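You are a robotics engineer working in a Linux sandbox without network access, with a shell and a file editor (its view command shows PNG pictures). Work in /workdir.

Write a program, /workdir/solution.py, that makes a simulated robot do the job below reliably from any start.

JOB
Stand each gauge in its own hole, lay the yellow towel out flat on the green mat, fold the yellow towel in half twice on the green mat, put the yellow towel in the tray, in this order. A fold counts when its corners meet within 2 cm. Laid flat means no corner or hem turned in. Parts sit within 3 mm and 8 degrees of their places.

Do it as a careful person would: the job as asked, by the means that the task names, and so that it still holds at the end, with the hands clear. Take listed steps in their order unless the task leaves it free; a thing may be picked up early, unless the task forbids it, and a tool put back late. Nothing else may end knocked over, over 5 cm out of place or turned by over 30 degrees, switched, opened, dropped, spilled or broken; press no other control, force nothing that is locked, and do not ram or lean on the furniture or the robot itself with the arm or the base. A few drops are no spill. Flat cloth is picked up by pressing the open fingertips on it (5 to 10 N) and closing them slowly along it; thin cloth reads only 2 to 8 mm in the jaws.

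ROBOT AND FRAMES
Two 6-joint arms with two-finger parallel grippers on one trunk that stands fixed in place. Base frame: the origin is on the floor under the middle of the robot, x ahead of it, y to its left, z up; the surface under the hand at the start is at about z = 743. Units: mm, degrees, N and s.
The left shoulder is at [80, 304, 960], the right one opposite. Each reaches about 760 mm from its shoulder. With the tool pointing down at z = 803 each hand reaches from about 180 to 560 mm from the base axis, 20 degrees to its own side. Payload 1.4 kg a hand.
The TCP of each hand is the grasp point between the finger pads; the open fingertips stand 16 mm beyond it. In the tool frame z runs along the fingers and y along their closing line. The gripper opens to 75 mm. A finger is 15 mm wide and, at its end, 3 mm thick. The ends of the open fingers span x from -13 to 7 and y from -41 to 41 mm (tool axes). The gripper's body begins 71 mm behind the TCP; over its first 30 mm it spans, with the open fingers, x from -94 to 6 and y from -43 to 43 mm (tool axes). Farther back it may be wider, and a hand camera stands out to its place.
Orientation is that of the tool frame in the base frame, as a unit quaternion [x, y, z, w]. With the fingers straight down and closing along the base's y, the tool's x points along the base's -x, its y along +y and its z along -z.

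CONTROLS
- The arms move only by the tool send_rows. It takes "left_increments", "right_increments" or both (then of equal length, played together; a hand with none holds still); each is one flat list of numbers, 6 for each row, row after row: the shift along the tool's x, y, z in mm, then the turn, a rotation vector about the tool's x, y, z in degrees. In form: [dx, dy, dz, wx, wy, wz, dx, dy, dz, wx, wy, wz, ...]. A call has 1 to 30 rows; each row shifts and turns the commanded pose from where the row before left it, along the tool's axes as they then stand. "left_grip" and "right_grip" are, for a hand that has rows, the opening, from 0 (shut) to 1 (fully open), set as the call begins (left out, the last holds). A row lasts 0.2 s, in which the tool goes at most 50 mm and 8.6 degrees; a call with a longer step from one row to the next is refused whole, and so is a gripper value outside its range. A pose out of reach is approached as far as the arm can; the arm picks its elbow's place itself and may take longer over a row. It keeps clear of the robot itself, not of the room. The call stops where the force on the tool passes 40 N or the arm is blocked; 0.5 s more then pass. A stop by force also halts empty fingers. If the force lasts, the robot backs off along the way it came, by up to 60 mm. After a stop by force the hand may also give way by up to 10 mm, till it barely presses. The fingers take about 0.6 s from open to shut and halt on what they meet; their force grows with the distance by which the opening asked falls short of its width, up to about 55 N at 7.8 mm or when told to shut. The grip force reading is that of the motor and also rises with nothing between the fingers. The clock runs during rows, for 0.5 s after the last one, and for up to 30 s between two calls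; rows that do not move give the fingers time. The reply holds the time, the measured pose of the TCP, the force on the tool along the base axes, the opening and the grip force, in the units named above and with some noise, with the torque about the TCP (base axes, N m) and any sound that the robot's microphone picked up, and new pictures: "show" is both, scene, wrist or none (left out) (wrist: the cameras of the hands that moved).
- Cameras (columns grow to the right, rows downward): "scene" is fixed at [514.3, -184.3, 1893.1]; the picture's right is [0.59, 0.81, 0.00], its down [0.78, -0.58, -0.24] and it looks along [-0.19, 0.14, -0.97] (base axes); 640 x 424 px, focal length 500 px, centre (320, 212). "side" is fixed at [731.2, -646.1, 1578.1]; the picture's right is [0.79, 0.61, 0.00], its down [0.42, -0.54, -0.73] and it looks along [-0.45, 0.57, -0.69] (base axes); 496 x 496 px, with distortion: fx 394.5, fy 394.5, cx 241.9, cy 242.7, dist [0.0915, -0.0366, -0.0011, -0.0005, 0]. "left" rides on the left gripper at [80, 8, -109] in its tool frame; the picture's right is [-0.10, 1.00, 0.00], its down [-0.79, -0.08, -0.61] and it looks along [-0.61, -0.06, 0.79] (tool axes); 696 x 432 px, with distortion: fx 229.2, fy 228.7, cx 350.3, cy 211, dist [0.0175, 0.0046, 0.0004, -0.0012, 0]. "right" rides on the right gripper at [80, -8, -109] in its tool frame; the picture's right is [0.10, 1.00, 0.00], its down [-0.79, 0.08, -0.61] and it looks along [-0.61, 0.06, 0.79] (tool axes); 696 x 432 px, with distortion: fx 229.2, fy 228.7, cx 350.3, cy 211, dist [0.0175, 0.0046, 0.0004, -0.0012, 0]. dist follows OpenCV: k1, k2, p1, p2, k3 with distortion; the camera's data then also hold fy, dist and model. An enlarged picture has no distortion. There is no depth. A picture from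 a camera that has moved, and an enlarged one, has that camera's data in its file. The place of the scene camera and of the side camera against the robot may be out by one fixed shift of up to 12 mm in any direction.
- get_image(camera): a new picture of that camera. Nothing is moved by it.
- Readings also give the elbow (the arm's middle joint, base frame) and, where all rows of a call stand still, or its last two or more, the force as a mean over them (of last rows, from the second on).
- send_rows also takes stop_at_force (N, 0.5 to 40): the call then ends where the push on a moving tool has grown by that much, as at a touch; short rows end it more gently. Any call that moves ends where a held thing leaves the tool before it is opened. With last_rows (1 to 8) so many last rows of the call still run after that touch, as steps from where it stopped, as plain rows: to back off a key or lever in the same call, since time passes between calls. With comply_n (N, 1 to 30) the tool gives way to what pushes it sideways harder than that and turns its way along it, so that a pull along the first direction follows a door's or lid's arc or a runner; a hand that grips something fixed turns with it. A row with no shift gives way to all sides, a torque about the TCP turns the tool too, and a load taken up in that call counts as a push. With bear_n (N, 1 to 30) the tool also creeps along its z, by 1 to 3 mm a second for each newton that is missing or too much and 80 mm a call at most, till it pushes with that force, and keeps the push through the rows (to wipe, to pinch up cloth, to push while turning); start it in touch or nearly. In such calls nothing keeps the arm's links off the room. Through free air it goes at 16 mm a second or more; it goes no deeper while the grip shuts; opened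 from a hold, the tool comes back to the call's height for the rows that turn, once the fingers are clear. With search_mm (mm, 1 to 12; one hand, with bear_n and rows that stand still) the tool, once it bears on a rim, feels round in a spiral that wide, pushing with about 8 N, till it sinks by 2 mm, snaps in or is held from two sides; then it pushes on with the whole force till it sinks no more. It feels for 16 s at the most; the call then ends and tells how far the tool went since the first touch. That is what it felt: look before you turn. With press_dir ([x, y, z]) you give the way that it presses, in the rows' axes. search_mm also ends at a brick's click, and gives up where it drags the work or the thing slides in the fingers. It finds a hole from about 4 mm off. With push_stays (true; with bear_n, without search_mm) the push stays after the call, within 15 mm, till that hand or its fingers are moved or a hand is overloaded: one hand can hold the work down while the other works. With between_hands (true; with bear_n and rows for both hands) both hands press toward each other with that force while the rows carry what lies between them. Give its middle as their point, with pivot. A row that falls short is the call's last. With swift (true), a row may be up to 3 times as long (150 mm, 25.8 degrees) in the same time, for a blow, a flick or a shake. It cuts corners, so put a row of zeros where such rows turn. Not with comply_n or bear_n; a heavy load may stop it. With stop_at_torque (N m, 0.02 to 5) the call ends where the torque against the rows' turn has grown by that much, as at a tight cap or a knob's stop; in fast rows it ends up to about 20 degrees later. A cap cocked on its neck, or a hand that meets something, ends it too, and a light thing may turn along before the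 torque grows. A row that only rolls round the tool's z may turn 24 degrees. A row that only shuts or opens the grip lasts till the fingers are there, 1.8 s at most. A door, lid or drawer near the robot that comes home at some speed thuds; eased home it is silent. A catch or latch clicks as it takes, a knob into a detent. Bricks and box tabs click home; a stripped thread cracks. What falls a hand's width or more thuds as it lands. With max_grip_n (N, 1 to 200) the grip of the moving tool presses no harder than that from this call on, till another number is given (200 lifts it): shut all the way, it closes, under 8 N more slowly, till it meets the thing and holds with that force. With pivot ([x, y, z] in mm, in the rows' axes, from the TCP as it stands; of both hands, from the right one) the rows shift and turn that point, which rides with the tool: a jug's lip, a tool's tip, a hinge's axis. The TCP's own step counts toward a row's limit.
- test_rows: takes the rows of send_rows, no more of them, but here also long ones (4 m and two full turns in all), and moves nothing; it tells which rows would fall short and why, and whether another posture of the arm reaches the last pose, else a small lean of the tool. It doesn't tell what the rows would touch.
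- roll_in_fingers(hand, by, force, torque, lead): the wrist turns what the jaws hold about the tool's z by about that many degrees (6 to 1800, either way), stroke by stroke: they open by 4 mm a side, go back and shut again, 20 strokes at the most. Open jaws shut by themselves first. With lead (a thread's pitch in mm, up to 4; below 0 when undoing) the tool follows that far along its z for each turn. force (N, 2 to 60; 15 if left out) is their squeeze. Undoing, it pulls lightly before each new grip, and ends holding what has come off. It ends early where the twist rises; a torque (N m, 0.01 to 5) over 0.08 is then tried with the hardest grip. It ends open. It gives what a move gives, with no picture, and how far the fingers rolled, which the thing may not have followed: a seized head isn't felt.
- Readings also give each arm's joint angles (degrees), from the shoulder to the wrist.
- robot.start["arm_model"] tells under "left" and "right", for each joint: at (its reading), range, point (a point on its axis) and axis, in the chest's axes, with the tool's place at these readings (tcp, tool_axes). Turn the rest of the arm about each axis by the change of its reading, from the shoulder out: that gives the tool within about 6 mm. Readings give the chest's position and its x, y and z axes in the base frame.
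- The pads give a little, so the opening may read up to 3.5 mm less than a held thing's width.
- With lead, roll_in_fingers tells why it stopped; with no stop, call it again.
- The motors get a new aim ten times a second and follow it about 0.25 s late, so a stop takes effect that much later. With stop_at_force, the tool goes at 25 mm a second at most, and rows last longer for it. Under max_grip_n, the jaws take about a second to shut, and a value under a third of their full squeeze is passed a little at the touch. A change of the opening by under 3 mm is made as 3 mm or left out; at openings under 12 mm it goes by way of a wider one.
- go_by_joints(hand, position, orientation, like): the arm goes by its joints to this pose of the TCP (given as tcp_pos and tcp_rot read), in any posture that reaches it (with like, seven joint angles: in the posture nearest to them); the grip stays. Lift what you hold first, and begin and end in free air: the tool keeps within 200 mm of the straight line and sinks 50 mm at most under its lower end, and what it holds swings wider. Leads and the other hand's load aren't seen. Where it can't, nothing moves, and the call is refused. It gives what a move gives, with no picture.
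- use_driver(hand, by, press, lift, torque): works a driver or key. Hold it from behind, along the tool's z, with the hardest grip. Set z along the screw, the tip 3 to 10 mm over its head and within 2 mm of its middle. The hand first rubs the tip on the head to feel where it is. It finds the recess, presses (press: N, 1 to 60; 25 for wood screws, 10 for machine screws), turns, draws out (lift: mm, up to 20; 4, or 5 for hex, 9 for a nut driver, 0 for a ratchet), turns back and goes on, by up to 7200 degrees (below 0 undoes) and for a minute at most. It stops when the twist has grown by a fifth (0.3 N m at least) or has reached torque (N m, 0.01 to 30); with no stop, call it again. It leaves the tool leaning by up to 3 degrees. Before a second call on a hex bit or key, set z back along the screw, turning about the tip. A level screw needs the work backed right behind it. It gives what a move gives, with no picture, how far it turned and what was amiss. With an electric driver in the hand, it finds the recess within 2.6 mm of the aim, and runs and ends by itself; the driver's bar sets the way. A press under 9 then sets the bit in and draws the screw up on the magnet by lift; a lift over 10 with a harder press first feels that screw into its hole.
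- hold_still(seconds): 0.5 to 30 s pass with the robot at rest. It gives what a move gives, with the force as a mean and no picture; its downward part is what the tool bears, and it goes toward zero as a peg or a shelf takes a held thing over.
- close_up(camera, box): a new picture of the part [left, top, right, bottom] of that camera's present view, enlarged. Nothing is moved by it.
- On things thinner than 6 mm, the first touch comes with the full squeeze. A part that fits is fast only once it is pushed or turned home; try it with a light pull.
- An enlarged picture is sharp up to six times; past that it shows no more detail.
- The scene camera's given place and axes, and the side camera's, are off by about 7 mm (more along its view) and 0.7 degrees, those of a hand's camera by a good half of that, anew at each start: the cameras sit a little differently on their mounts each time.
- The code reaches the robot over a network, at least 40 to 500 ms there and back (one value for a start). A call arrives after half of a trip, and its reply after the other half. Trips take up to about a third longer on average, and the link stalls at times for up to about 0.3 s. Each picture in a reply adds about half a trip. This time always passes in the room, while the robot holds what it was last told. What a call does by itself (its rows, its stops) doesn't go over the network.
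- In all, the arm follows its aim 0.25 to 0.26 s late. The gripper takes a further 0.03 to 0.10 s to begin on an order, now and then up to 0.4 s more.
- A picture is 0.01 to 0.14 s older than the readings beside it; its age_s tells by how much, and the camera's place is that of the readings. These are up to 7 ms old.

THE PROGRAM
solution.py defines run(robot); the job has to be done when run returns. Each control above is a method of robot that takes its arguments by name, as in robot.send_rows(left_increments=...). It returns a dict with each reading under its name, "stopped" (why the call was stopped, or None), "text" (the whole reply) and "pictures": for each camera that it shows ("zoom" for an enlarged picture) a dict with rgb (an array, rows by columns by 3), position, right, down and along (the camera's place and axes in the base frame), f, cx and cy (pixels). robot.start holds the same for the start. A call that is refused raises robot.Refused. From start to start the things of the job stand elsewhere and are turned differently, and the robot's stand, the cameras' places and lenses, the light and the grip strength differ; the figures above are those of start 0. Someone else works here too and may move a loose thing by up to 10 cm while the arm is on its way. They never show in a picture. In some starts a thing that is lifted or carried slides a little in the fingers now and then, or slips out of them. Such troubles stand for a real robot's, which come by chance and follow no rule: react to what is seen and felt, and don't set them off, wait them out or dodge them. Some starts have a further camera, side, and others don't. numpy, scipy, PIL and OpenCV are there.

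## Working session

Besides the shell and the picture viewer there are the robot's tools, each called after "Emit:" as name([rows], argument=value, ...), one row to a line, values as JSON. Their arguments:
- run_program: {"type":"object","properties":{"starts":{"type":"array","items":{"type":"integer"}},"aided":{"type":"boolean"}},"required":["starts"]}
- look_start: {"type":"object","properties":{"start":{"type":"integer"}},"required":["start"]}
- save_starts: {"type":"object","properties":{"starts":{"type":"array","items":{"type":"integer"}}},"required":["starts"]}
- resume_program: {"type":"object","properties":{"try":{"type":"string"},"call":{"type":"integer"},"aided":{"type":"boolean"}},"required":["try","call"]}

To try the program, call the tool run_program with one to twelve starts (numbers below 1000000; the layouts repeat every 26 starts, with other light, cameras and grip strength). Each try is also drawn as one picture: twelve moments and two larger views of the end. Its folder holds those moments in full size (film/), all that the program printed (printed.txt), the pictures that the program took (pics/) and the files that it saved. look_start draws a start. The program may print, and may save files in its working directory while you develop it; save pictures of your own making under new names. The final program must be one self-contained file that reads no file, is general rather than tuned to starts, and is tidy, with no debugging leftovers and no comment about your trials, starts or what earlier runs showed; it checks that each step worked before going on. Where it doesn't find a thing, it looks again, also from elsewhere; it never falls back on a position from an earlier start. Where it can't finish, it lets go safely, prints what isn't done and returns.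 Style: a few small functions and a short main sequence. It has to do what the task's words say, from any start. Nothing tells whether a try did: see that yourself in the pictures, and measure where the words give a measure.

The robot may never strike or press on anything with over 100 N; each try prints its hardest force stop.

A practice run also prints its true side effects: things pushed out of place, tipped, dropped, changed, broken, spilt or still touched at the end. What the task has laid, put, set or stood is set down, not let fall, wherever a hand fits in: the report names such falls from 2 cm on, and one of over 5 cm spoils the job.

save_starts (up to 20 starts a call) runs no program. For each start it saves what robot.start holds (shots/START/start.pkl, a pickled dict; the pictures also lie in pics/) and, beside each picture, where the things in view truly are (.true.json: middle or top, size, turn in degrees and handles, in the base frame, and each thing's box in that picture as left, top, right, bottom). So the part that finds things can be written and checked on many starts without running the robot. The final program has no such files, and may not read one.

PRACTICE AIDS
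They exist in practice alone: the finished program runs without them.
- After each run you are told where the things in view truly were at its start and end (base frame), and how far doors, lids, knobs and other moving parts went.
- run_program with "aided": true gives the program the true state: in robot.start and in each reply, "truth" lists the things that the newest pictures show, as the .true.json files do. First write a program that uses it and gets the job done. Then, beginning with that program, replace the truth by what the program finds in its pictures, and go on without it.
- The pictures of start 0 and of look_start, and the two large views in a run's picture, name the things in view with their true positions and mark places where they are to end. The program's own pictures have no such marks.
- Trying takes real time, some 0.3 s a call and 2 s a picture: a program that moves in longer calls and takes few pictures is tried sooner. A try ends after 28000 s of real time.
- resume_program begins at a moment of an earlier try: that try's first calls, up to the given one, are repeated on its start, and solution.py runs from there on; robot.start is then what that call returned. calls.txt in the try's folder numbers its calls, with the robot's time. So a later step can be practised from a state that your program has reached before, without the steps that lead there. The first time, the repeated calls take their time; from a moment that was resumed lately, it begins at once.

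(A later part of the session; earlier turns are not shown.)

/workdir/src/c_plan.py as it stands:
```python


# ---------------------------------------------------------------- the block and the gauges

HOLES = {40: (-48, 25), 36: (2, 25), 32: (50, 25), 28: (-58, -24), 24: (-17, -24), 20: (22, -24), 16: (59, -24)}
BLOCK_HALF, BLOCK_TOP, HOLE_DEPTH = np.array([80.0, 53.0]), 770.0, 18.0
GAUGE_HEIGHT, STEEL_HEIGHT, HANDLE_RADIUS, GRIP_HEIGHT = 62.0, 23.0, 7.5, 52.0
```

```bash
cd /workdir && cat queue.txt && cat bt.sh && wc -l src/*.py solution.py && cat src/i_fold.py
```

```text
dict(stage=2,once=1)
#!/bin/bash
./build.sh a_core.py b_calib.py c_plan.py d_see.py e_gauges.py g_see.py h_hold.py i_fold.py dev.py y0.py y4.py $1
   448 src/a_core.py
   132 src/b_calib.py
     7 src/c_plan.py
   173 src/d_see.py
    73 src/dev.py
   452 src/e_gauges.py
   288 src/f_towel.py
   176 src/g_see.py
   324 src/h_hold.py
   205 src/i_fold.py
    87 src/w0.py
    16 src/w1.py
    29 src/w2.py
    80 src/w3.py
    72 src/w4.py
    40 src/w5.py
    25 src/x1.py
    56 src/x2.py
    18 src/x3.py
    55 src/x4.py
    31 src/x5.py
     7 src/x6.py
    25 src/y0.py
    59 src/y1.py
   104 src/y2.py
    21 src/y3.py
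    50 src/y4.py
    32 src/z1.py
    37 src/z10.py
    36 src/z11.py
    52 src/z12.py
    24 src/z13.py
    46 src/z14.py
    58 src/z15.py
    33 src/z16.py
     8 src/z17.py
    20 src/z18.py
    39 src/z19.py
    14 src/z2.py
    47 src/z20.py
    77 src/z21.py
    48 src/z22.py
    54 src/z23.py
    65 src/z24.py
    76 src/z25.py
    35 src/z26.py
     6 src/z3.py
    15 src/z4.py
     8 src/z5.py
    11 src/z6.py
     8 src/z7.py
     7 src/z8.py
    44 src/z9.py
  2072 solution.py
  6025 total


# ---------------------------------------------------------------- folding, and the tray

HANG = (SHORT - OPENING) / 2  # how far the doubled towel hangs below the fingertips
ASKEW, OVERHANG = 17.0, 35.0  # of the doubled towel on the tray's rim: its angle, and how far its end stands in
FROM_HEMS = 66.0  # where that end is taken


def placed(place, x, y, up, lean_x=0.0, lean_y=0.0, yaw=0.0, tilt=0.0):
    """The pose with the fingertips at x, y of a place on the mat, and the hand leaning toward its x and its y."""
    return place @ frame((x, y, MAT_Z + up), rot(y=lean_x) @ rot(x=-lean_y)) @ tip_pose((0, 0, 0), yaw, tilt)


def easiest(rig, arm, routes):
    """The key of the first route that the arm takes with ease, clear of the beam and the block; else of the best."""
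    def ease(route):
        return min(arm.margin(*route), 6, *(clearance(T, obstacles(rig)[-2:]) / 2 for T in route))

    best = max(routes, key=lambda key: ease(routes[key]))
    OUT(' easiest', arm.name, best, ease(routes[best]))  #D
    if ease(routes[best]) < -5:
        raise Failed("the towel is out of reach for folding")
    return best


def drape(place, y, drag, lowest):
    """The course of fingertips that lower the hanging towel and trail it flat behind them, to end at this place."""
    start = HANG + drag
    course = (start, HANG + 50), (start, HANG + 25), (start - 18, HANG - 3), (HANG - 18, HANG - 20), (30, 36), (0, 11)
    return [(place, x, y, max(up, lowest), -25) for x, up in course]


def place_on_rim(rig, span):
    """Where the middle between the hands has to be for the doubled towel to end on the tray's rim, with its hems
    outside: so they land on the flat, and are not turned under."""
    yaw = heading(rig.tray[:, 0]) + ASKEW
    x = max(280, rig.mat[0] - MAT_HALF + 25) + span * toward(yaw)[1] + 50 - rig.tray[0, 3]
    wall = apply(rig.tray, (np.clip(x, -40, 75), TRAY_HALF[1], 0))
    return flat(*wall[:2], yaw) @ flat(SHORT / 4 - HANG, span / 2 + 18 - OVERHANG, 0)


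def fold_first(rig, towel):
    """Lifts the towel by the ends of its centre line, so that its halves hang together, and lays them on the mat.
    Then it rests their right end on the tray's rim, where a finger can get under both."""
    sheet = Sheet(towel, (SHORT, LONG))
    see_tray(rig)
    ends = {arm: arm.side * (towel.reach(sheet.middle, arm.side * sheet.axes[1]) - 18) for arm in rig.arms}
    span, centre = ends[rig.left] - ends[rig.right], flat(*sheet.middle, sheet.yaw)
    on_mat, on_rim = centre @ flat(345 - sheet.middle[0], 0, 0), place_on_rim(rig, span)
    routes = {}
    for arm, y in ends.items():
        taut = y + 2 * arm.side
        course = [(centre, 0, y, 0), (centre, 0, taut, 15), (centre, 0, taut, SHORT / 2 + 10, -25),
                  *drape(on_mat, taut, 45, 0), (on_mat, 40, taut, HANG + 40, -25),
                  *drape(on_rim, arm.side * (span / 2 + 1), 60, (TRAY_RIM - MAT_Z + 9) * (arm is rig.right))]
        options = {(tilt, yaw): [placed(*step, yaw=yaw, tilt=tilt) for step in course]
                   for tilt in range(0, 60, 5) for yaw in (-90, 90)}
        routes[arm] = options[easiest(rig, arm, options)]
    pinch(rig, towel, {arm: route[0] for arm, route in routes.items()})
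    for part in (slice(1, 4), slice(4, 9), slice(9, 11), slice(11, None)):
        rig.move({arm: route[part] for arm, route in routes.items()}, 70, rest=4)
        if part.start == 4: rig.look('scene'); OUT(' on mat', MEET(), [a.width for a in rig.arms])  #D
    rig.grip(dict.fromkeys(rig.arms, 24), 2)
    rig.move({arm: [carried(arm.pose, -on_rim[:2, 0], *step) for step in ((42, 0, -12), (47, 60, -12))]
              for arm in rig.arms}, 60, rest=0)


def glide(rig, arm, goal):
    """Moves the fingertips to the goal, though they rub on the mat."""
    lag = np.zeros(3)
    for _ in range(3):
        rig.move({arm: [shifted(goal, lag)]}, 40, pressing=True, rest=1)
        left = level((apply(goal, TIP) - tip(arm))[:2], 0)
        if np.linalg.norm(left) < 4:
            break
        lag = lag + left + 0.5 * UP
    OUT('  glide', left, lag, tip(arm)[2] - apply(goal, TIP)[2])  #D


def scoop(rig, towel, edge, course, opening, lean, ahead=0.0):
    """Brings the right hand's lower finger in under a raised edge, along a course of (ahead, up), and shuts the jaws.
    Gives the hand's tilt."""
    arm = rig.right
    options = {tilt: [placed(edge, 0, y, up + tilt / 10, 0, -lean, tilt=tilt) @ frame((0, opening / 2 + 3, 0))
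                      for y, up in course] for tilt in range(0, 50, 5)}
    tilt = easiest(rig, arm, options)
    route = options[tilt]
    hover(rig, towel, {arm: route[0]}, opening)
    rig.move({arm: route[:-1]}, 40, rest=1)
    glide(rig, arm, route[-1])
    tipview(rig, arm, 'hang', 60)  #D
    rig.move({arm: [shifted(route[-1], ahead * edge[:3, 1])]}, 20, pressing=True, grips={arm: 0}, max_grip_n=SQUEEZE, rest=7)
    tipview(rig, arm, 'hang', 60); MARK(' clamped', rig); OUT('  tip', apply(inv(edge), tip(arm)) - (0, 0, MAT_Z))  #D
    if not has_cloth(arm):
        raise Failed("the fingers missed the towel")
    return tilt


def see_corner(rig, guess):
    """The pose of the doubled towel's left corner on its open side, as the right hand's camera sees it."""
    view = rig.look("right", apply(guess, rectangle((70, 100), CLOTH_Z) - (0, 30, 0)))
    mask = towel_mask(view.rgb)
    KEEP('corner', view)  #D
    towel = None if mask is None else Towel("right", view, mask)
    for corner in sorted(towel.corners, key=lambda corner: dist(corner.at, guess[:2, 3])) if towel else ():
        along = fit_line(np.roll(towel.rim, -corner.index, axis=0)[-90:-20])[1]
        at = corner.at + (view.eye[:2] - corner.at) * 6 / (view.eye[2] - CLOTH_Z)
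        if dist(at, guess[:2, 3]) < 70 and along @ guess[:2, 1] > 0.94:
            OUT(' corner', at - guess[:2, 3], heading(along) - 90, 'true', TRUE_AT(flat(*at, heading(along) - 90)))  #D
            return flat(*at, heading(along) - 90)
    raise Failed("the towel's corner was not found")


def flap_route(rig, corner, depth, tilt):
    """The poses that carry the end, held this deep, over to that corner and draw the fingers off it."""
    def route(lean, aside):
        course = (-300, 150, -0.5), (-208, 150, 0), (-165, 125, 0.4), (-100, 55, 0.75), (-depth - 30, 25, 1), (-depth, 10, 1)
        poses = [placed(corner, -FROM_HEMS - P['dx'], y, up, -max(share, 0) * aside, share * lean, tilt=tilt) for y, up, share in course]
        return poses + [poses[-1] @ frame((0, -8, -back)) for back in (0, depth + 20)]

    options = {(lean, aside): route(lean, aside) for lean in range(50, 5, -5) for aside in (0, 15)}
    return options[easiest(rig, rig.right, options)]


def fold_second(rig, towel):
    """Takes the doubled towel's end off the rim, draws it toward the tray, and carries it over onto the other end."""
    arm, tray, sheet = rig.right, see_tray(rig), Sheet(towel, (SHORT / 2, LONG))
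    out, way = sheet.axes
    inner = sheet.middle - 100 * way
    wall = crossing((inner + (towel.reach(inner, out) - FROM_HEMS) * out, way), (apply(tray, (0, TRAY_HALF[1], 0))[:2], tray[:2, 0]))
    length, edge = towel.reach(wall + 20 * way, way) + 20, flat(*wall, sheet.yaw)
    OUT('SCOOP', 'seen', towel.reach(wall + 20 * way, -way) - 20, 'length', length); side_look(rig, wall, 20, 90)  #D
    tilt = scoop(rig, None, edge, ((-70, 22), (-62, 8), (-30, 8), (-19, 15)), 60, 45)
    corner, depth = edge @ flat(FROM_HEMS, min(max(295, rig.mat[1] - wall[1] - 30), length), 0), LONG - length - 18 - P['dy']
    rig.move({arm: [shifted(arm.pose, 15 * UP)] + flap_route(rig, corner, depth, tilt)[:2]}, 100)
    route = flap_route(rig, see_corner(rig, corner), depth, tilt)
    rig.move({arm: route[2:6]}, 70)
    MARK(' laid', rig)  #D
    rig.move({arm: route[6:7]}, 60, grips={arm: 16}, rest=3)
    rig.move({arm: route[7:] + [above(arm, route[-1], MAT_Z + 100)]}, 60, rest=0)


def put_in_tray(rig, towel):
    """Takes the folded towel by its last fold, and draws it over the rim and across the tray."""
    arm, sheet = rig.right, Sheet(towel, (SHORT / 2, LONG / 2))
    middle, way = sheet.middle + P['xoff'] * sheet.axes[0], sheet.axes[1]
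    edge = flat(*(middle - towel.reach(middle, -way) * way), sheet.yaw)
    tilt = scoop(rig, towel, edge, ((-12, 6), (-10, 1), (P['depth'], 0.5)), 36, 50, P['ahead'])
    tray = see_tray(rig)
    x = np.clip(apply(inv(tray), edge[:3, 3])[0], -40, 40)
    course = (235, 46, 45), (110, 40, 40), (60, 30, 25), (18, 13, 0), (22, 15, 0), (14, 45, 0), (14, 90, 0)
    route = [placed(tray, x, short - TRAY_HALF[1], up, 0, -lean, tilt=tilt) for short, up, lean in course]
    OUT(' margin', arm.margin(*route), [int(clearance(T, obstacles(rig))) for T in route])  #D
    rig.move({arm: [placed(edge, 0, 10, 30, 0, -50, tilt=tilt)] + route[:4]}, 60)
    MARK(' in', rig); side_look(rig, tray[:2, 3], 20, 110)  #D
    rig.move({arm: route[4:5]}, 60, grips={arm: 14}, rest=3)
    rig.move({arm: route[5:]}, 60, rest=0)


def is_folded(towel, size):
    """Whether the outline is that of the folded towel, with no layer standing out farther than its corners may."""
    sheet, half = Sheet(towel, size), np.divide(size, 2)
    over = [[towel.width(sheet.middle + side * (half[1 - k] - 22) * sheet.axes[1 - k], sheet.axes[k]) - size[k]
             for side in (-1, 1)] for k in (0, 1)]
    OUT('FOLDED', size, np.array(over).ravel(), int(sheet.yaw)); MARK(' truly', None, sheet.yaw if size[0] < size[1] else sheet.yaw - 90 * np.sign(sheet.yaw))  #D
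    return np.abs(over).max() < 40


def is_in_tray(rig, towel):
    inside = apply(inv(see_tray(rig)), level(towel.rim, 0))[:, :2]
    OUT('END', inside.min(0), inside.max(0))  #D
    return (np.abs(inside) < TRAY_HALF + 5).all() and is_folded(towel, (SHORT / 2, LONG / 2))


def lay_fold_and_stow(rig, done):
    """Does the towel's steps in their order, and goes back to laying it flat when one of them has not held."""
    spreader, steps = Spreader(), (fold_first, fold_second, put_in_tray)
    checks = (lambda towel: spreader.is_flat(rig, towel), lambda towel: is_folded(towel, (SHORT / 2, LONG)),
              lambda towel: is_folded(towel, (SHORT / 2, LONG / 2)), lambda towel: is_in_tray(rig, towel))
    stage = P.get('stage', 0)
    for _ in range(TOWEL_ROUNDS):
        try:
            towel = see_towel(rig)
            if towel.open > 0.9: SHEET(Sheet(towel, (SHORT, LONG)))  #D
            if not checks[stage](towel):
                if stage and P.get('once'): return  #D
                stage, spreader = 0, Spreader(folded=True) if stage else spreader
                done[1:] = []
                spreader.work(rig, towel)
                continue
            done[1 + stage:] = [JOB[1 + stage]]
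            OUT('DONE', done[-1])  #D
            if stage == len(steps):
                return
            steps[stage](rig, towel)
            stage += 1
        except Failed as trouble:
            OUT('TROUBLE', str(trouble)[:80])  #D
            if stage and P.get('once'): return  #D
            put_down(rig)
    raise Failed("the towel would not take its shape")


JOB = ("stand the gauges", "FLAT", "fold 1", "fold 2", "tray")
```

```bash
cd /workdir && cat src/h_hold.py && cat src/z8.py src/y4.py src/y0.py src/dev.py
```

```text
# ---------------------------------------------------------------- handling cloth

TIP = np.array([3.0, 0.0, 16.0])
OPENING, BEYOND_HEM, SQUEEZE = 44.0, 6.0, 20.0  # of a pinch: the jaws' opening, the outer finger's place, the force


def tip(arm):
    return apply(arm.pose, TIP)


def tip_pose(p, yaw, tilt, roll=0.0):
    return tool(p, yaw, tilt) @ frame(R=rot(x=roll)) @ frame(-TIP)


def holding(arm, p, yaw, least=0):
    """The pose with the fingertips at p and the least tilt that the arm takes with ease."""
    return max((tip_pose(p, yaw, tilt) for tilt in range(least, 95, 5)), key=lambda T: min(arm.margin(T), 7))


def limbs(arm, T):
    """Balls that cover the hand and the forearm at this pose."""
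    q, wrist = arm.joints(T), apply(T, WRIST_IN_TOOL)
    elbow = arm.base + np.r_[(SHOULDER_OUT + UPPER_ARM * toward(q[1])[1]) * toward(q[0]), UPPER_ARM * toward(q[1])[0]]
    joint = apply(frame(wrist, rot(z=q[0]) @ rot(y=q[1] + q[2] + q[3] - 180)), WRIST_DROP * UP)
    forearm = [np.r_[joint + t * (elbow - joint), 78] for t in np.linspace(0, 1, 6)]
    return np.vstack([np.c_[apply(T, HAND[:, :3]), HAND[:, 3]], forearm])


def apart(poses):
    """The least gap between the two arms."""
    a, b = [limbs(arm, T) for arm, T in poses.items()]
    return (dist(a[:, None, :3], b[:, :3]) - a[:, None, 3] - b[:, 3]).min()


def obstacles(rig):
    """The robot's beam, the block with its gauges, and the tray's walls."""
    walls = [(rig.tray @ flat(*(side * axis * TRAY_HALF), 0), (1 - axis) * TRAY_HALF, 4, TRAY_RIM)
             for axis in np.eye(2) for side in (1, -1)]
    return walls + [BEAM[:2] + (12, 892), (rig.block, BLOCK_HALF, 0, BLOCK_TOP + GAUGE_HEIGHT - HOLE_DEPTH)]


def carried(T, way, ahead, up, lean=0.0):
    """The pose with the fingertips moved on that way and up, and the hand leaning ahead of them."""
    p = apply(T, TIP)
    return frame(p + level(ahead * way, up), rot(*level(lean * normal(way), 0))) @ frame(-p) @ T


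def reach_pose(rig, arm, p, yaw, roll=0.0, then=(), least=0):
    """The pose, with its worth, in which the fingertips best get to p on the mat and are then carried on."""
    def option(tilt):
        T = tip_pose(level(p, MAT_Z), yaw, tilt, roll)
        poses = [T, shifted(T, 40 * UP)] + [carried(T, *step) for step in then]
        worth = min(arm.margin(*poses) - 2, 6)
        return (worth if worth < -6 else min(worth, *(3 * clearance(U, things) - 18 for U in poses))) - tilt / 10, T

    things = obstacles(rig)
    return max(map(option, range(least, 60, 5)), key=first)


def hover(rig, towel, poses, opening):
    """Brings the open fingertips close over the cloth, and makes sure that it is still there."""
    rig.swing({arm: above(arm, T, T[2, 3] + 85) for arm, T in poses.items()}, rest=1,
              grips=dict.fromkeys(poses, opening))
    rig.move({arm: [shifted(T, 20 * UP)] for arm, T in poses.items()}, 100, rest=1)
    if towel is not None and towel.has_moved(rig):
        raise Failed("the towel is no longer where it was seen")


def press(rig, poses, force):
    """Sets the fingertips on the mat, or on the cloth that lies there."""
    rig.move({arm: [shifted(T, 8 * UP)] for arm, T in poses.items()}, 40, rest=1)
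    for load, depth in ((0.5, 0), (force / 2, 1), (force, 2)):
        for arm in poses:
            arm.load = -load
        rig.move({arm: [shifted(T, -depth * UP)] for arm, T in poses.items()}, 15, pressing=True, rest=0)


def has_cloth(arm):
    return 0.5 < arm.width < 30


def pinch(rig, towel, poses, opening=OPENING):
    """Presses the open fingertips on the cloth and gathers it into the jaws."""
    hover(rig, towel, poses, opening)
    press(rig, poses, 7.0)
    touched = {arm: tip(arm)[:2] for arm in poses}  #D
    rig.grip(dict.fromkeys(poses, 0), 8, max_grip_n=SQUEEZE)
    for arm in poses:
        arm.load = 0.0
        OUT(' pinch', arm.name, arm.width, touched[arm] - apply(poses[arm], TIP)[:2], tip(arm) - apply(poses[arm], TIP), 'tilt', int(np.degrees(np.arccos(-poses[arm][2, 2]))))  #D
    if not all(map(has_cloth, poses)):
        raise Failed("the fingers missed the towel")


def lift(rig, arms, by, speed=120):
    for arm in arms:
        arm.load = 0.0
    rig.move({arm: [above(arm, arm.pose, arm.at[2] + by)] for arm in arms}, speed, rest=0)


def release(rig, arms):
    rig.grip(dict.fromkeys(arms, 40), 2)
    lift(rig, arms, 70)


def put_down(rig):
    """After any trouble: lowers onto the mat whatever cloth is still held, and takes the hands off it."""
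    for arm in rig.arms:
        arm.load = 0.0
    holders = [arm for arm in rig.arms if has_cloth(arm) and tip(arm)[2] > MAT_Z + 50]
    low = [arm for arm in rig.arms if arm not in holders and tip(arm)[2] < MAT_Z + 70]
    if low:
        release(rig, low)
    if len(holders) == 1:
        rig.swing({arm: parked(arm) for arm in rig.arms if arm not in holders})
        trail_by_one(rig, holders[0])
    elif holders:
        lay_by_two(rig, 1)


def slide(rig, towel, a, b):
    """Presses a fingertip on the cloth at a and slides it to b."""
    options = [(worth - dist(a, arm.base[:2]) / 50, arm, T) for arm in rig.arms for turn in (0, 45, -45, 90, -90)
               for worth, T in [reach_pose(rig, arm, a, arm.bearing(a) + turn, then=[(b - a, 1, 0)])]]
    _, arm, T = max(options, key=first)
    rig.swing({other: parked(other) for other in rig.arms if other is not arm}, rest=0)
    hover(rig, towel, {arm: T}, 0)
    press(rig, {arm: T}, 4.0)
    goal, lag = shifted(T, level(tip(arm)[:2] + b - 2 * a, -2)), level(min(dist(a, b), 12) * unit(b - a), 0)
    for _ in range(3):
        rig.move({arm: [shifted(goal, lag)]}, 60, pressing=True)
        left = (apply(goal, TIP) - tip(arm))[:2]
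        if left @ unit(b - a) < 3:
            break
        lag = lag + level(left, 0)
    OUT(' slide', arm.name, b - a, left)  #D
    lift(rig, [arm], 50)


# ---------------------------------------------------------------- laying the towel out

def room_across(rig, half, gap=25):
    """The y nearest to the robot's middle at which cloth of this half width lies on the mat, clear of the block."""
    left = min(rig.mat[1] + MAT_HALF, apply(rig.block, rectangle(BLOCK_HALF, 0))[:, 1].min())
    least = rig.mat[1] - MAT_HALF + half
    return max(min(max(0, least + 22), left - half - gap), least)


def pinch_poses(rig, arm, hem, inward):
    """Poses for a pinch at the hem, the outer finger a little lower and beyond it; each with its worth."""
    p, options = hem + (OPENING / 2 - BEYOND_HEM) * inward, []
    for way, turn, least in product((1, -1), (0, 15, -15, 30, -30), (0, 30)):
        worth, T = reach_pose(rig, arm, p, heading(inward) + 90 * way + turn, 3.0 * way, least=least)
        options.append((worth - abs(turn) / 12, T, way))
    return [option for option in options if option[0] > -6]


def pair_worth(towel, a, b):
    """How well the towel is likely to hang open from two corners: best from the ends of a long hem that lie clean."""
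    def near(length, to):
        return np.exp(-((length - to) / 40) ** 2)

    span, (length, bend) = dist(a.at, b.at), min(towel.edge(a, b), towel.edge(b, a))
    plain, clean, spread = np.clip((45 - bend) / 20, 0, 1), np.clip([a.worth, b.worth], -3, 2), towel.open > 0.92
    long = max(0.75 * near(span, LONG - 20), plain * near(length, LONG - 15)) * (7.5 if spread or clean.min() > -1 else 5.5)
    short = plain * near(length, SHORT - 10) * (-3 if spread else 6.5)
    return clean.sum() + long + short + span / 300 - 5 * (span > LONG + 25)


def both_at(rig, x, y, z, span, turn):
    least = 25 * (turn > 0 and span < 290)
    return {arm: holding(arm, (x, y + arm.side * span / 2, z), -turn * arm.side, least) for arm in rig.arms}


def both_along(rig, points):
    poses = [both_at(rig, *point) for point in points]
    return {arm: [pose[arm] for pose in poses] for arm in rig.arms}


def lifted(rig, span, way):
    """Where the hands hold the towel up for stretching: x, y, z, their distance, and how far they are turned in."""
    return 400, room_across(rig, LONG / 2) / 2, 1000, max(span - 10, 200), 40 if way > 0 else 10


def passes(start, end):
    """Whether the arms keep clear of each other when they swing from these poses to those."""
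    joints = {arm: (arm.joints(start[arm]), arm.joints(end[arm])) for arm in start}
    return all(apart({arm: arm.true_pose(a + t * (b - a), arm.errors) for arm, (a, b) in joints.items()}) > 20
               for t in np.linspace(0, 1, 8))


def plan_pair(rig, towel, corners, poses):
    """The best two corners to take: the hands' poses, and the way to trail the towel (1 is away from the robot)."""
    options = []
    for a, b in permutations(corners, 2):
        worth, way = pair_worth(towel, a, b), -1 if cross(b.at - a.at, towel.middle - a.at) > 0 else 1
        up = both_at(rig, *lifted(rig, dist(a.at, b.at) - 50, way))
        for (ease, A, left_way), (also, B, right_way) in product(poses[rig.left, a], poses[rig.right, b]):
            ease, also = ease - 2 * (left_way < 0), also - 2 * (right_way > 0)
            options.append((worth + min(ease, also) / 4 + (ease + also) / 16, {rig.left: A, rig.right: B}, way, up))
    for worth, both, way, up in sorted(options, key=first, reverse=True)[:1500]:
        if worth > -2 and apart(both) > 20 and passes(both, up):
            OUT('PAIR', worth, [TRUE_CORNER(T) for T in both.values()], way, 'corners', [(TRUE_CORNER(frame(level(c.at, 0))), round(float(c.worth), 1)) for c in corners])  #D
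            return both, way
    return None, 1


def stretch(rig, way):
    """Lifts the towel and draws the hands apart till it holds them back. Gives their distance then."""
    x, y, z, span, turn = lifted(rig, dist(tip(rig.left), tip(rig.right)), way)
    rig.swing(both_at(rig, x, y, z, span, turn), degrees=6, pressing=True)
    for span in np.arange(min(span + 20, 460), 480, 25):
        rig.move(both_along(rig, [(x, y, z, span, turn)]), 80, pressing=True, rest=1)
        reached = dist(tip(rig.left), tip(rig.right))
        if span - reached > 14:
            break
    return max(reached - 4, 195)


def lay_points(rig, span, way):
    """The course of two hands that lay the hanging towel down, trailing it over the mat."""
    hang = np.interp(span, (230, 310, 370, 410), (LONG, SHORT, SHORT, 230)) - 27
    near = max(rig.mat[0] - MAT_HALF + 15, 285) if hang < 300 else max(rig.mat[0] - MAT_HALF - 10, 255)
    start, end = (near - 25, near + hang) if way > 0 else (near + hang + 55, near + 27)
    y = room_across(rig, span / 2 + 25, 25 if hang < 300 else 95)
    OUT(' LAY', span, hang, way, y)  #D
    return [(start, y, MAT_Z + hang + 35, span, 45 * (way > 0))] + [
        (start + t * (end - start), y, MAT_Z + max((1 - 1.08 * t) * hang + 15, 14), span, 45 * way * max(way, t))
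        for t in np.linspace(0.1, 1, 10)]


def lay_by_two(rig, way):
    """Stretches the towel between the hands and lays it down."""
    points = lay_points(rig, stretch(rig, way), way)
    rig.swing(both_at(rig, *points[0]), degrees=6, pressing=True)
    rig.move(both_along(rig, points[1:]), 130, pressing=True)
    OUT(' laid', [tip(a) for a in rig.arms], [a.width for a in rig.arms])  #D
    release(rig, rig.arms)


def trail_by_one(rig, arm):
    """Lets the towel hang from one hand and lays it down across the mat."""
    x, y = max(rig.mat[0] - MAT_HALF + 130, 380), room_across(rig, 215)
    route = [(x, y - arm.side * (170 - 370 * t), 1180 - min(t * 450, 420)) for t in np.linspace(0, 1, 10)]
    route = [holding(arm, p, arm.bearing(p)) for p in route]
    rig.swing({arm: route[0]}, degrees=6)
    rig.move({arm: route[1:]}, 150)
    release(rig, [arm])


def plan_one(rig, towel, poses):
    """The best pose for one hand to take a corner, or else any part of the outline."""
    options = [(min(corner.worth, 2) + ease / 4, arm, T) for (arm, corner), some in poses.items() for ease, T, _ in some]
    options = options or [(ease, arm, T) for arm in rig.arms for p in towel.rim[::100]
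                          for ease, T, _ in pinch_poses(rig, arm, p, unit(towel.middle - p))]
    if not options:
        raise Failed("the towel is out of reach")
    OUT('ONE', [TRUE_CORNER(max(options, key=first)[2])])  #D
    return dict([max(options, key=first)[1:]])


class Spreader:
    """Works the towel toward lying flat, and keeps from making the same try over and over."""

    def __init__(self, folded=False):
        self.folded, self.lays, self.smoothed, self.doubted, self.chance = folded, 0, 0, [], np.random.default_rng()

    def is_flat(self, rig, towel):
        sheet, slack = Sheet(towel, (SHORT, LONG)), 6 * (self.smoothed > 0) + self.lays / 4
        return towel.open > 0.96 and in_place(rig, sheet) and max(sheet.short.max(), 2 - sheet.off.min()) < 10 + slack

    def work(self, rig, towel):
        sheet = Sheet(towel, (SHORT, LONG))
        if towel.open > 0.92 and in_place(rig, sheet) and -25 < sheet.off.min() and sheet.blunt.max() < 32 and self.smoothed < 2:
            self.smoothed += 1
            smooth(rig, towel)
        else:
            self.lays, self.smoothed = self.lays + 1, 0
            self.lay_anew(rig, towel)

    def lay_anew(self, rig, towel):
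        """Lays the towel down anew: by two corners if such show, else by one."""
        for corner in towel.corners:
            corner.worth = min(corner.worth, 2.5) - sum(doubt for doubt, p in self.doubted if dist(corner.at, p) < 40)
            corner.worth += self.chance.normal(0, np.clip((self.lays - 4) / 4, 0, 1.5))
        corners = sorted(towel.corners, key=lambda corner: -corner.worth)[:7]
        poses = {(arm, corner): pinch_poses(rig, arm, corner.at, corner.inward) for arm in rig.arms for corner in corners}
        both, way = (None, 1) if self.folded else plan_pair(rig, towel, corners, poses)
        both = both or plan_one(rig, towel, poses)
        self.doubted += [(1.5, apply(T, TIP)[:2]) for T in both.values()]
        pinch(rig, towel, both)
        lift(rig, both, 45, 80)
        self.folded, self.doubted = False, []
        if len(both) == 1:
            return trail_by_one(rig, *both)
        lay_by_two(rig, way)
        self.doubted = [(1.0, tip(arm)[:2]) for arm in rig.arms]


def on_mat(rig, points):
    return np.abs(apply(inv(flat(*rig.mat)), level(points, 0))[:, :2]).max() < MAT_HALF + 3


def in_place(rig, sheet):
    """Whether the towel lies on the mat with its long hems across, within reach for folding."""
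    return on_mat(rig, sheet.corners) and abs(sheet.yaw) < 20 and 370 < sheet.middle[0] < 510


def smooth(rig, towel):
    """Unrolls the corners that are tucked under, and draws out those that fall short."""
    sheet = Sheet(towel, (SHORT, LONG))
    for k in np.flatnonzero(sheet.blunt > 9):
        start = sheet.tips[k] - 45 * sheet.outward[k]
        slide(rig, towel, start, start - (15 + 2 * sheet.blunt[k]) * sheet.outward[k])
        towel = None
    if towel is None:
        towel = see_towel(rig)
        sheet = Sheet(towel, (SHORT, LONG))
        SHEET(sheet)  #D
    for k in np.flatnonzero((sheet.short > 9) & (sheet.short < 90)):
        slide(rig, towel, sheet.tips[k] - 22 * sheet.outward[k], sheet.corners[k] - 20 * sheet.outward[k])
        towel = None

TOWEL_ROUNDS = 14
def main(robot):
    q = POP(); P.update(q); OUT(q)
    rig = RIG(robot); rig.block = truth_block(); rig.tray = None
    see_tray(rig)
    lay_fold_and_stow(rig, ['gauges'])


def TC():
    t = NOW['truth'].get('yellow towel'); return None if t is None else np.array(t['own_corners'])
def TRUE_TOWEL(towel):
    C = TC()
    if C is None: return OUT('TOWEL', towel.open)
    OUT('TOWEL', towel.open, NOW['truth']['yellow towel']['lies_open'], C.astype(int).tolist(), [int(dist(C[i], C[(i + 1) % 4])) for i in range(4)])
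def TRUE_CORNER(T):
    C = TC()
    if C is None: return ''
    d = dist(C[:, :2], apply(T, TIP)[:2]); return 'c%d:%.0f' % (d.argmin(), d.min())
def TRUTH(rig, tag):
    if TC() is not None: rig.look('scene'); OUT(' ' + tag, TC().astype(int).tolist())
def SHEET(sheet):
    C = TC(); more = ''
    if C is not None:
        near = [C[dist(C[:, :2], c).argmin()] for c in sheet.corners]
        more = 'true in %s z %s' % (np.array([int((c - n[:2]) @ o) for c, n, o in zip(sheet.corners, near, sheet.outward)]), np.array([int(n[2] - 744) for n in near]))
    OUT(' sheet', sheet.middle.astype(int), int(sheet.yaw), 'short', sheet.short.astype(int), 'blunt', sheet.blunt.astype(int), 'off', int(sheet.off.min()), int(sheet.off.max()), more)
def MEET():
    C = TC()
    if C is None: return ''
    return {'%d%d' % (i, j): (int(dist(C[i], C[j])), (C[i] - C[j]).astype(int).tolist()) for i in range(4) for j in range(i) if dist(C[i], C[j]) < 100}
def tipview(rig, arm, tag='tip', r=45):
    KEEP(tag, '%.1f' % arm.width, rig.look(arm.name, apply(arm.pose, np.array([[0, -r, 16], [0, r, 16], [0, 0, -25]]))))
def side_look(rig, p, hang, r=150):
    KEEP('hang', rig.look('side' if 'side' in rig.fixed else 'scene', np.array([np.r_[p + d, z] for d in ((-r, -r), (r, r), (r, -r), (-r, r)) for z in (743, 743 + hang)])))
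def TRUE_TRAY(T):
    t = NOW['truth'].get('tray')
    return '' if t is None else 'err %s' % (T[:2, 3] - np.array(t.get('top', t.get('centre')))[:2])
def POP():
    L = open('/workdir/queue.txt').read().splitlines(); open('/workdir/queue.txt', 'w').write('\n'.join(L[1:]))
    return eval(L[0]) if L and L[0].strip() else {}

P = dict(dx=7, dy=6, xoff=8, depth=24, ahead=8)
def TRUE_AT(F):
    C = TC()
    if C is None: return ''
    return apply(inv(F), C[np.argsort(dist(C[:, :2], F[:2, 3]))[:2]])[:, :2].astype(int).tolist()
def MARK(tag, rig, yaw=None):
    if TC() is None: return
    if rig: rig.look('scene')
    C = TC()
    if yaw is not None: P['yaw'] = yaw
    if dist(C[:, None], C).max() > 300: P['m'] = np.argsort(-C[:, 1])[:2]
    if 'm' not in P: P['m'] = np.argsort(C[:, 2])[:2]
    m = C[P['m']].mean(0); D = (C - m * (1, 1, 0) - (0, 0, 744)) @ rot(z=P.get('yaw', 0))
    order = sorted(P['m'], key=lambda k: C[k, 2]); order += sorted(set(range(4)) - set(order), key=lambda k: C[k, 2])
    OUT(tag, 'max', int(dist(C[:, None], C).max()), D[order].astype(int).tolist(), m[:2].astype(int), rig.right.width if rig else '')


NAMES = dict(zip('sixteen twenty twenty-four twenty-eight thirty-two thirty-six forty'.split(), range(16, 41, 4)))
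def tg(size): return ([t for n, t in NOW['truth'].items() if 'gauge' in n and NAMES[n.split()[0]] == size] + [None])[0]
def truth_block():
    b = NOW['truth']['oak block']
    return flat(*b['centre'][:2], b['yaw'], 770)
def OUT(*a):
    print('[%s]' % NOW.get('t'), *[round(float(x), 2) if isinstance(x, (float, np.floating)) else x for x in a], file=open('out.txt', 'a'))
def tfoot(s):
    t = tg(s); return np.r_[t['centre'][:2], t['centre'][2] - 31]
def TRUE_BLOCK(B):
    if 'oak block' not in NOW['truth']: return ''
    T = truth_block(); return 'err %s %.1f' % (B[:3, 3] - T[:3, 3], wrap(heading(B[:, 0]) - heading(T[:, 0])))
def TRUE_GAUGE(size, G):
    if not tg(size): return ''
    return 'err %s tilt %s' % (apply(G, 31 * UP) - tg(size)['centre'], tg(size)['tilt'])
def TRUE_BOTH(size, B, G, arm):
    ax = rot(z=90 - heading(arm.pose[:, 1])); s = 'foot %s lean %s' % (ax @ (G[:3, 3] - apply(B, np.r_[HOLES[size], 0])), np.degrees(ax @ G[:3, 2])[:2])
    if not tg(size): return s
    tr = np.array(tg(size)['centre']) - apply(truth_block(), np.r_[HOLES[size], 0]) - G[:3, 2] * 31
    return s + ' true %s tilt %s' % (ax @ tr, tg(size)['tilt'])
def TRUE_DEPTH(size):
    return 801 - tg(size)['centre'][2] if tg(size) else ''
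BACK = 3; ROUNDS = 7


import pickle, time
np.set_printoptions(precision=1, suppress=True, linewidth=200)
LOG = []
NOW = {}
def DEBUG(*a):
    print('[%s]' % NOW.get('t'), *[round(float(x), 2) if isinstance(x, (float, np.floating)) else x for x in a], flush=True)
class Spy:
    def __init__(s, robot):
        s.r = robot; s.start = robot.start; s.Refused = robot.Refused; s.n = 0; s.t0 = time.time()
        NOW['truth'] = {t['name']: t for t in robot.start.get('truth') or []}
    def __getattr__(s, name):
        def f(**k):
            r = getattr(s.r, name)(**k); s.n += 1
            if 'time' in r: NOW['reply'] = r
            NOW['t'] = '%d %.0fs' % (s.n, NOW.get('reply', {}).get('time', 0))
            NOW['truth'].update({t['name']: t for t in r.get('truth') or []})
            if r.get('stopped'): DEBUG('STOPPED', r['stopped'])
            for key in r:
                if 'sound' in key or 'heard' in key: DEBUG('NOTE', key, r[key])
            return r
        return f
def KEEP(tag, *things):
    LOG.append((tag, NOW.get('t'), things, dict(NOW.get('truth', {}))))
def DUMP():
    def plain(o):
        if isinstance(o, View):
            d = dict(o.__dict__); d['rgb'] = cv2.imencode('.jpg', o.rgb, [cv2.IMWRITE_JPEG_QUALITY, 97, cv2.IMWRITE_JPEG_SAMPLING_FACTOR, cv2.IMWRITE_JPEG_SAMPLING_FACTOR_444])[1]; d['_view'] = 1; return d
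        if isinstance(o, (tuple, list)): return [plain(x) for x in o]
        return o
    pickle.dump(plain(LOG), open('log.pkl', 'wb')); pickle.dump(MOVES, open('moves.pkl', 'wb'))
def LOAD(run):
    def back(o):
        if isinstance(o, dict) and '_view' in o:
            v = View.__new__(View); v.__dict__.update(o); v.rgb = cv2.imdecode(o['rgb'], 1); return v
        if isinstance(o, list): return [back(x) for x in o]
        return o
    return back(pickle.load(open(run + '/log.pkl', 'rb')))
def run(robot):
    spy = Spy(robot)
    try: main(spy)
    except Exception as e:
        import traceback; print('CRASH', repr(e)[:150], [(f.name, f.lineno) for f in traceback.extract_tb(e.__traceback__)][-3:])
    finally:
        DUMP(); print('real', round(time.time() - spy.t0), 'cpu', round(time.process_time()))
def START():
    import os, re
    return int(re.search(r'start(\d+)', os.getcwd()).group(1))
def RIG(robot):
    """a calibrated rig, from the saved state when resuming"""
    import os
    f = '/workdir/state/%d.pkl' % START()
    if robot.start['time'] > 0.5 and os.path.exists(f):
        rig = pickle.load(open(f, 'rb'))
        R = Rig.__new__(Rig); R.robot = robot
        def view(d): v = View.__new__(View); v.__dict__.update(d); return v
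        def arm(d): a = Arm.__new__(Arm); a.__dict__.update(d); a.read(robot.start); a.command = None; a.load = 0.0; a.sag = a.sag * 0; return a
        R.__dict__.update(rig['rest']); R.plain = {k: view(d) for k, d in rig['plain'].items()}
        R.left, R.right = R.arms = [arm(d) for d in rig['arms']]
        return R
    if robot.start['time'] > 0.5:
        now = robot.start; robot.start = pickle.load(open('/workdir/shots/%d/start.pkl' % START(), 'rb'))
        R = Rig(robot); [a.read(now) for a in R.arms]
    else: R = Rig(robot)
    calibrate(R); SAVE(R)
    return R
def SAVE(R):
    rest = {k: v for k, v in R.__dict__.items() if k not in ('robot', 'left', 'right', 'arms', 'plain')}
    pickle.dump(dict(rest=rest, plain={k: v.__dict__ for k, v in R.plain.items()}, arms=[a.__dict__ for a in R.arms]), open('/workdir/state/%d.pkl' % START(), 'wb'))
MOVES = []
def DEBUG_MOVE(arm, path, rest, pressing):
    if rest and not pressing: MOVES.append((arm.name, np.array(path), arm.q, arm.usual.copy(), (arm.forward(arm.q) - arm.forward(path[-1]))[:3, 3], arm.command, arm.run.copy()))
```

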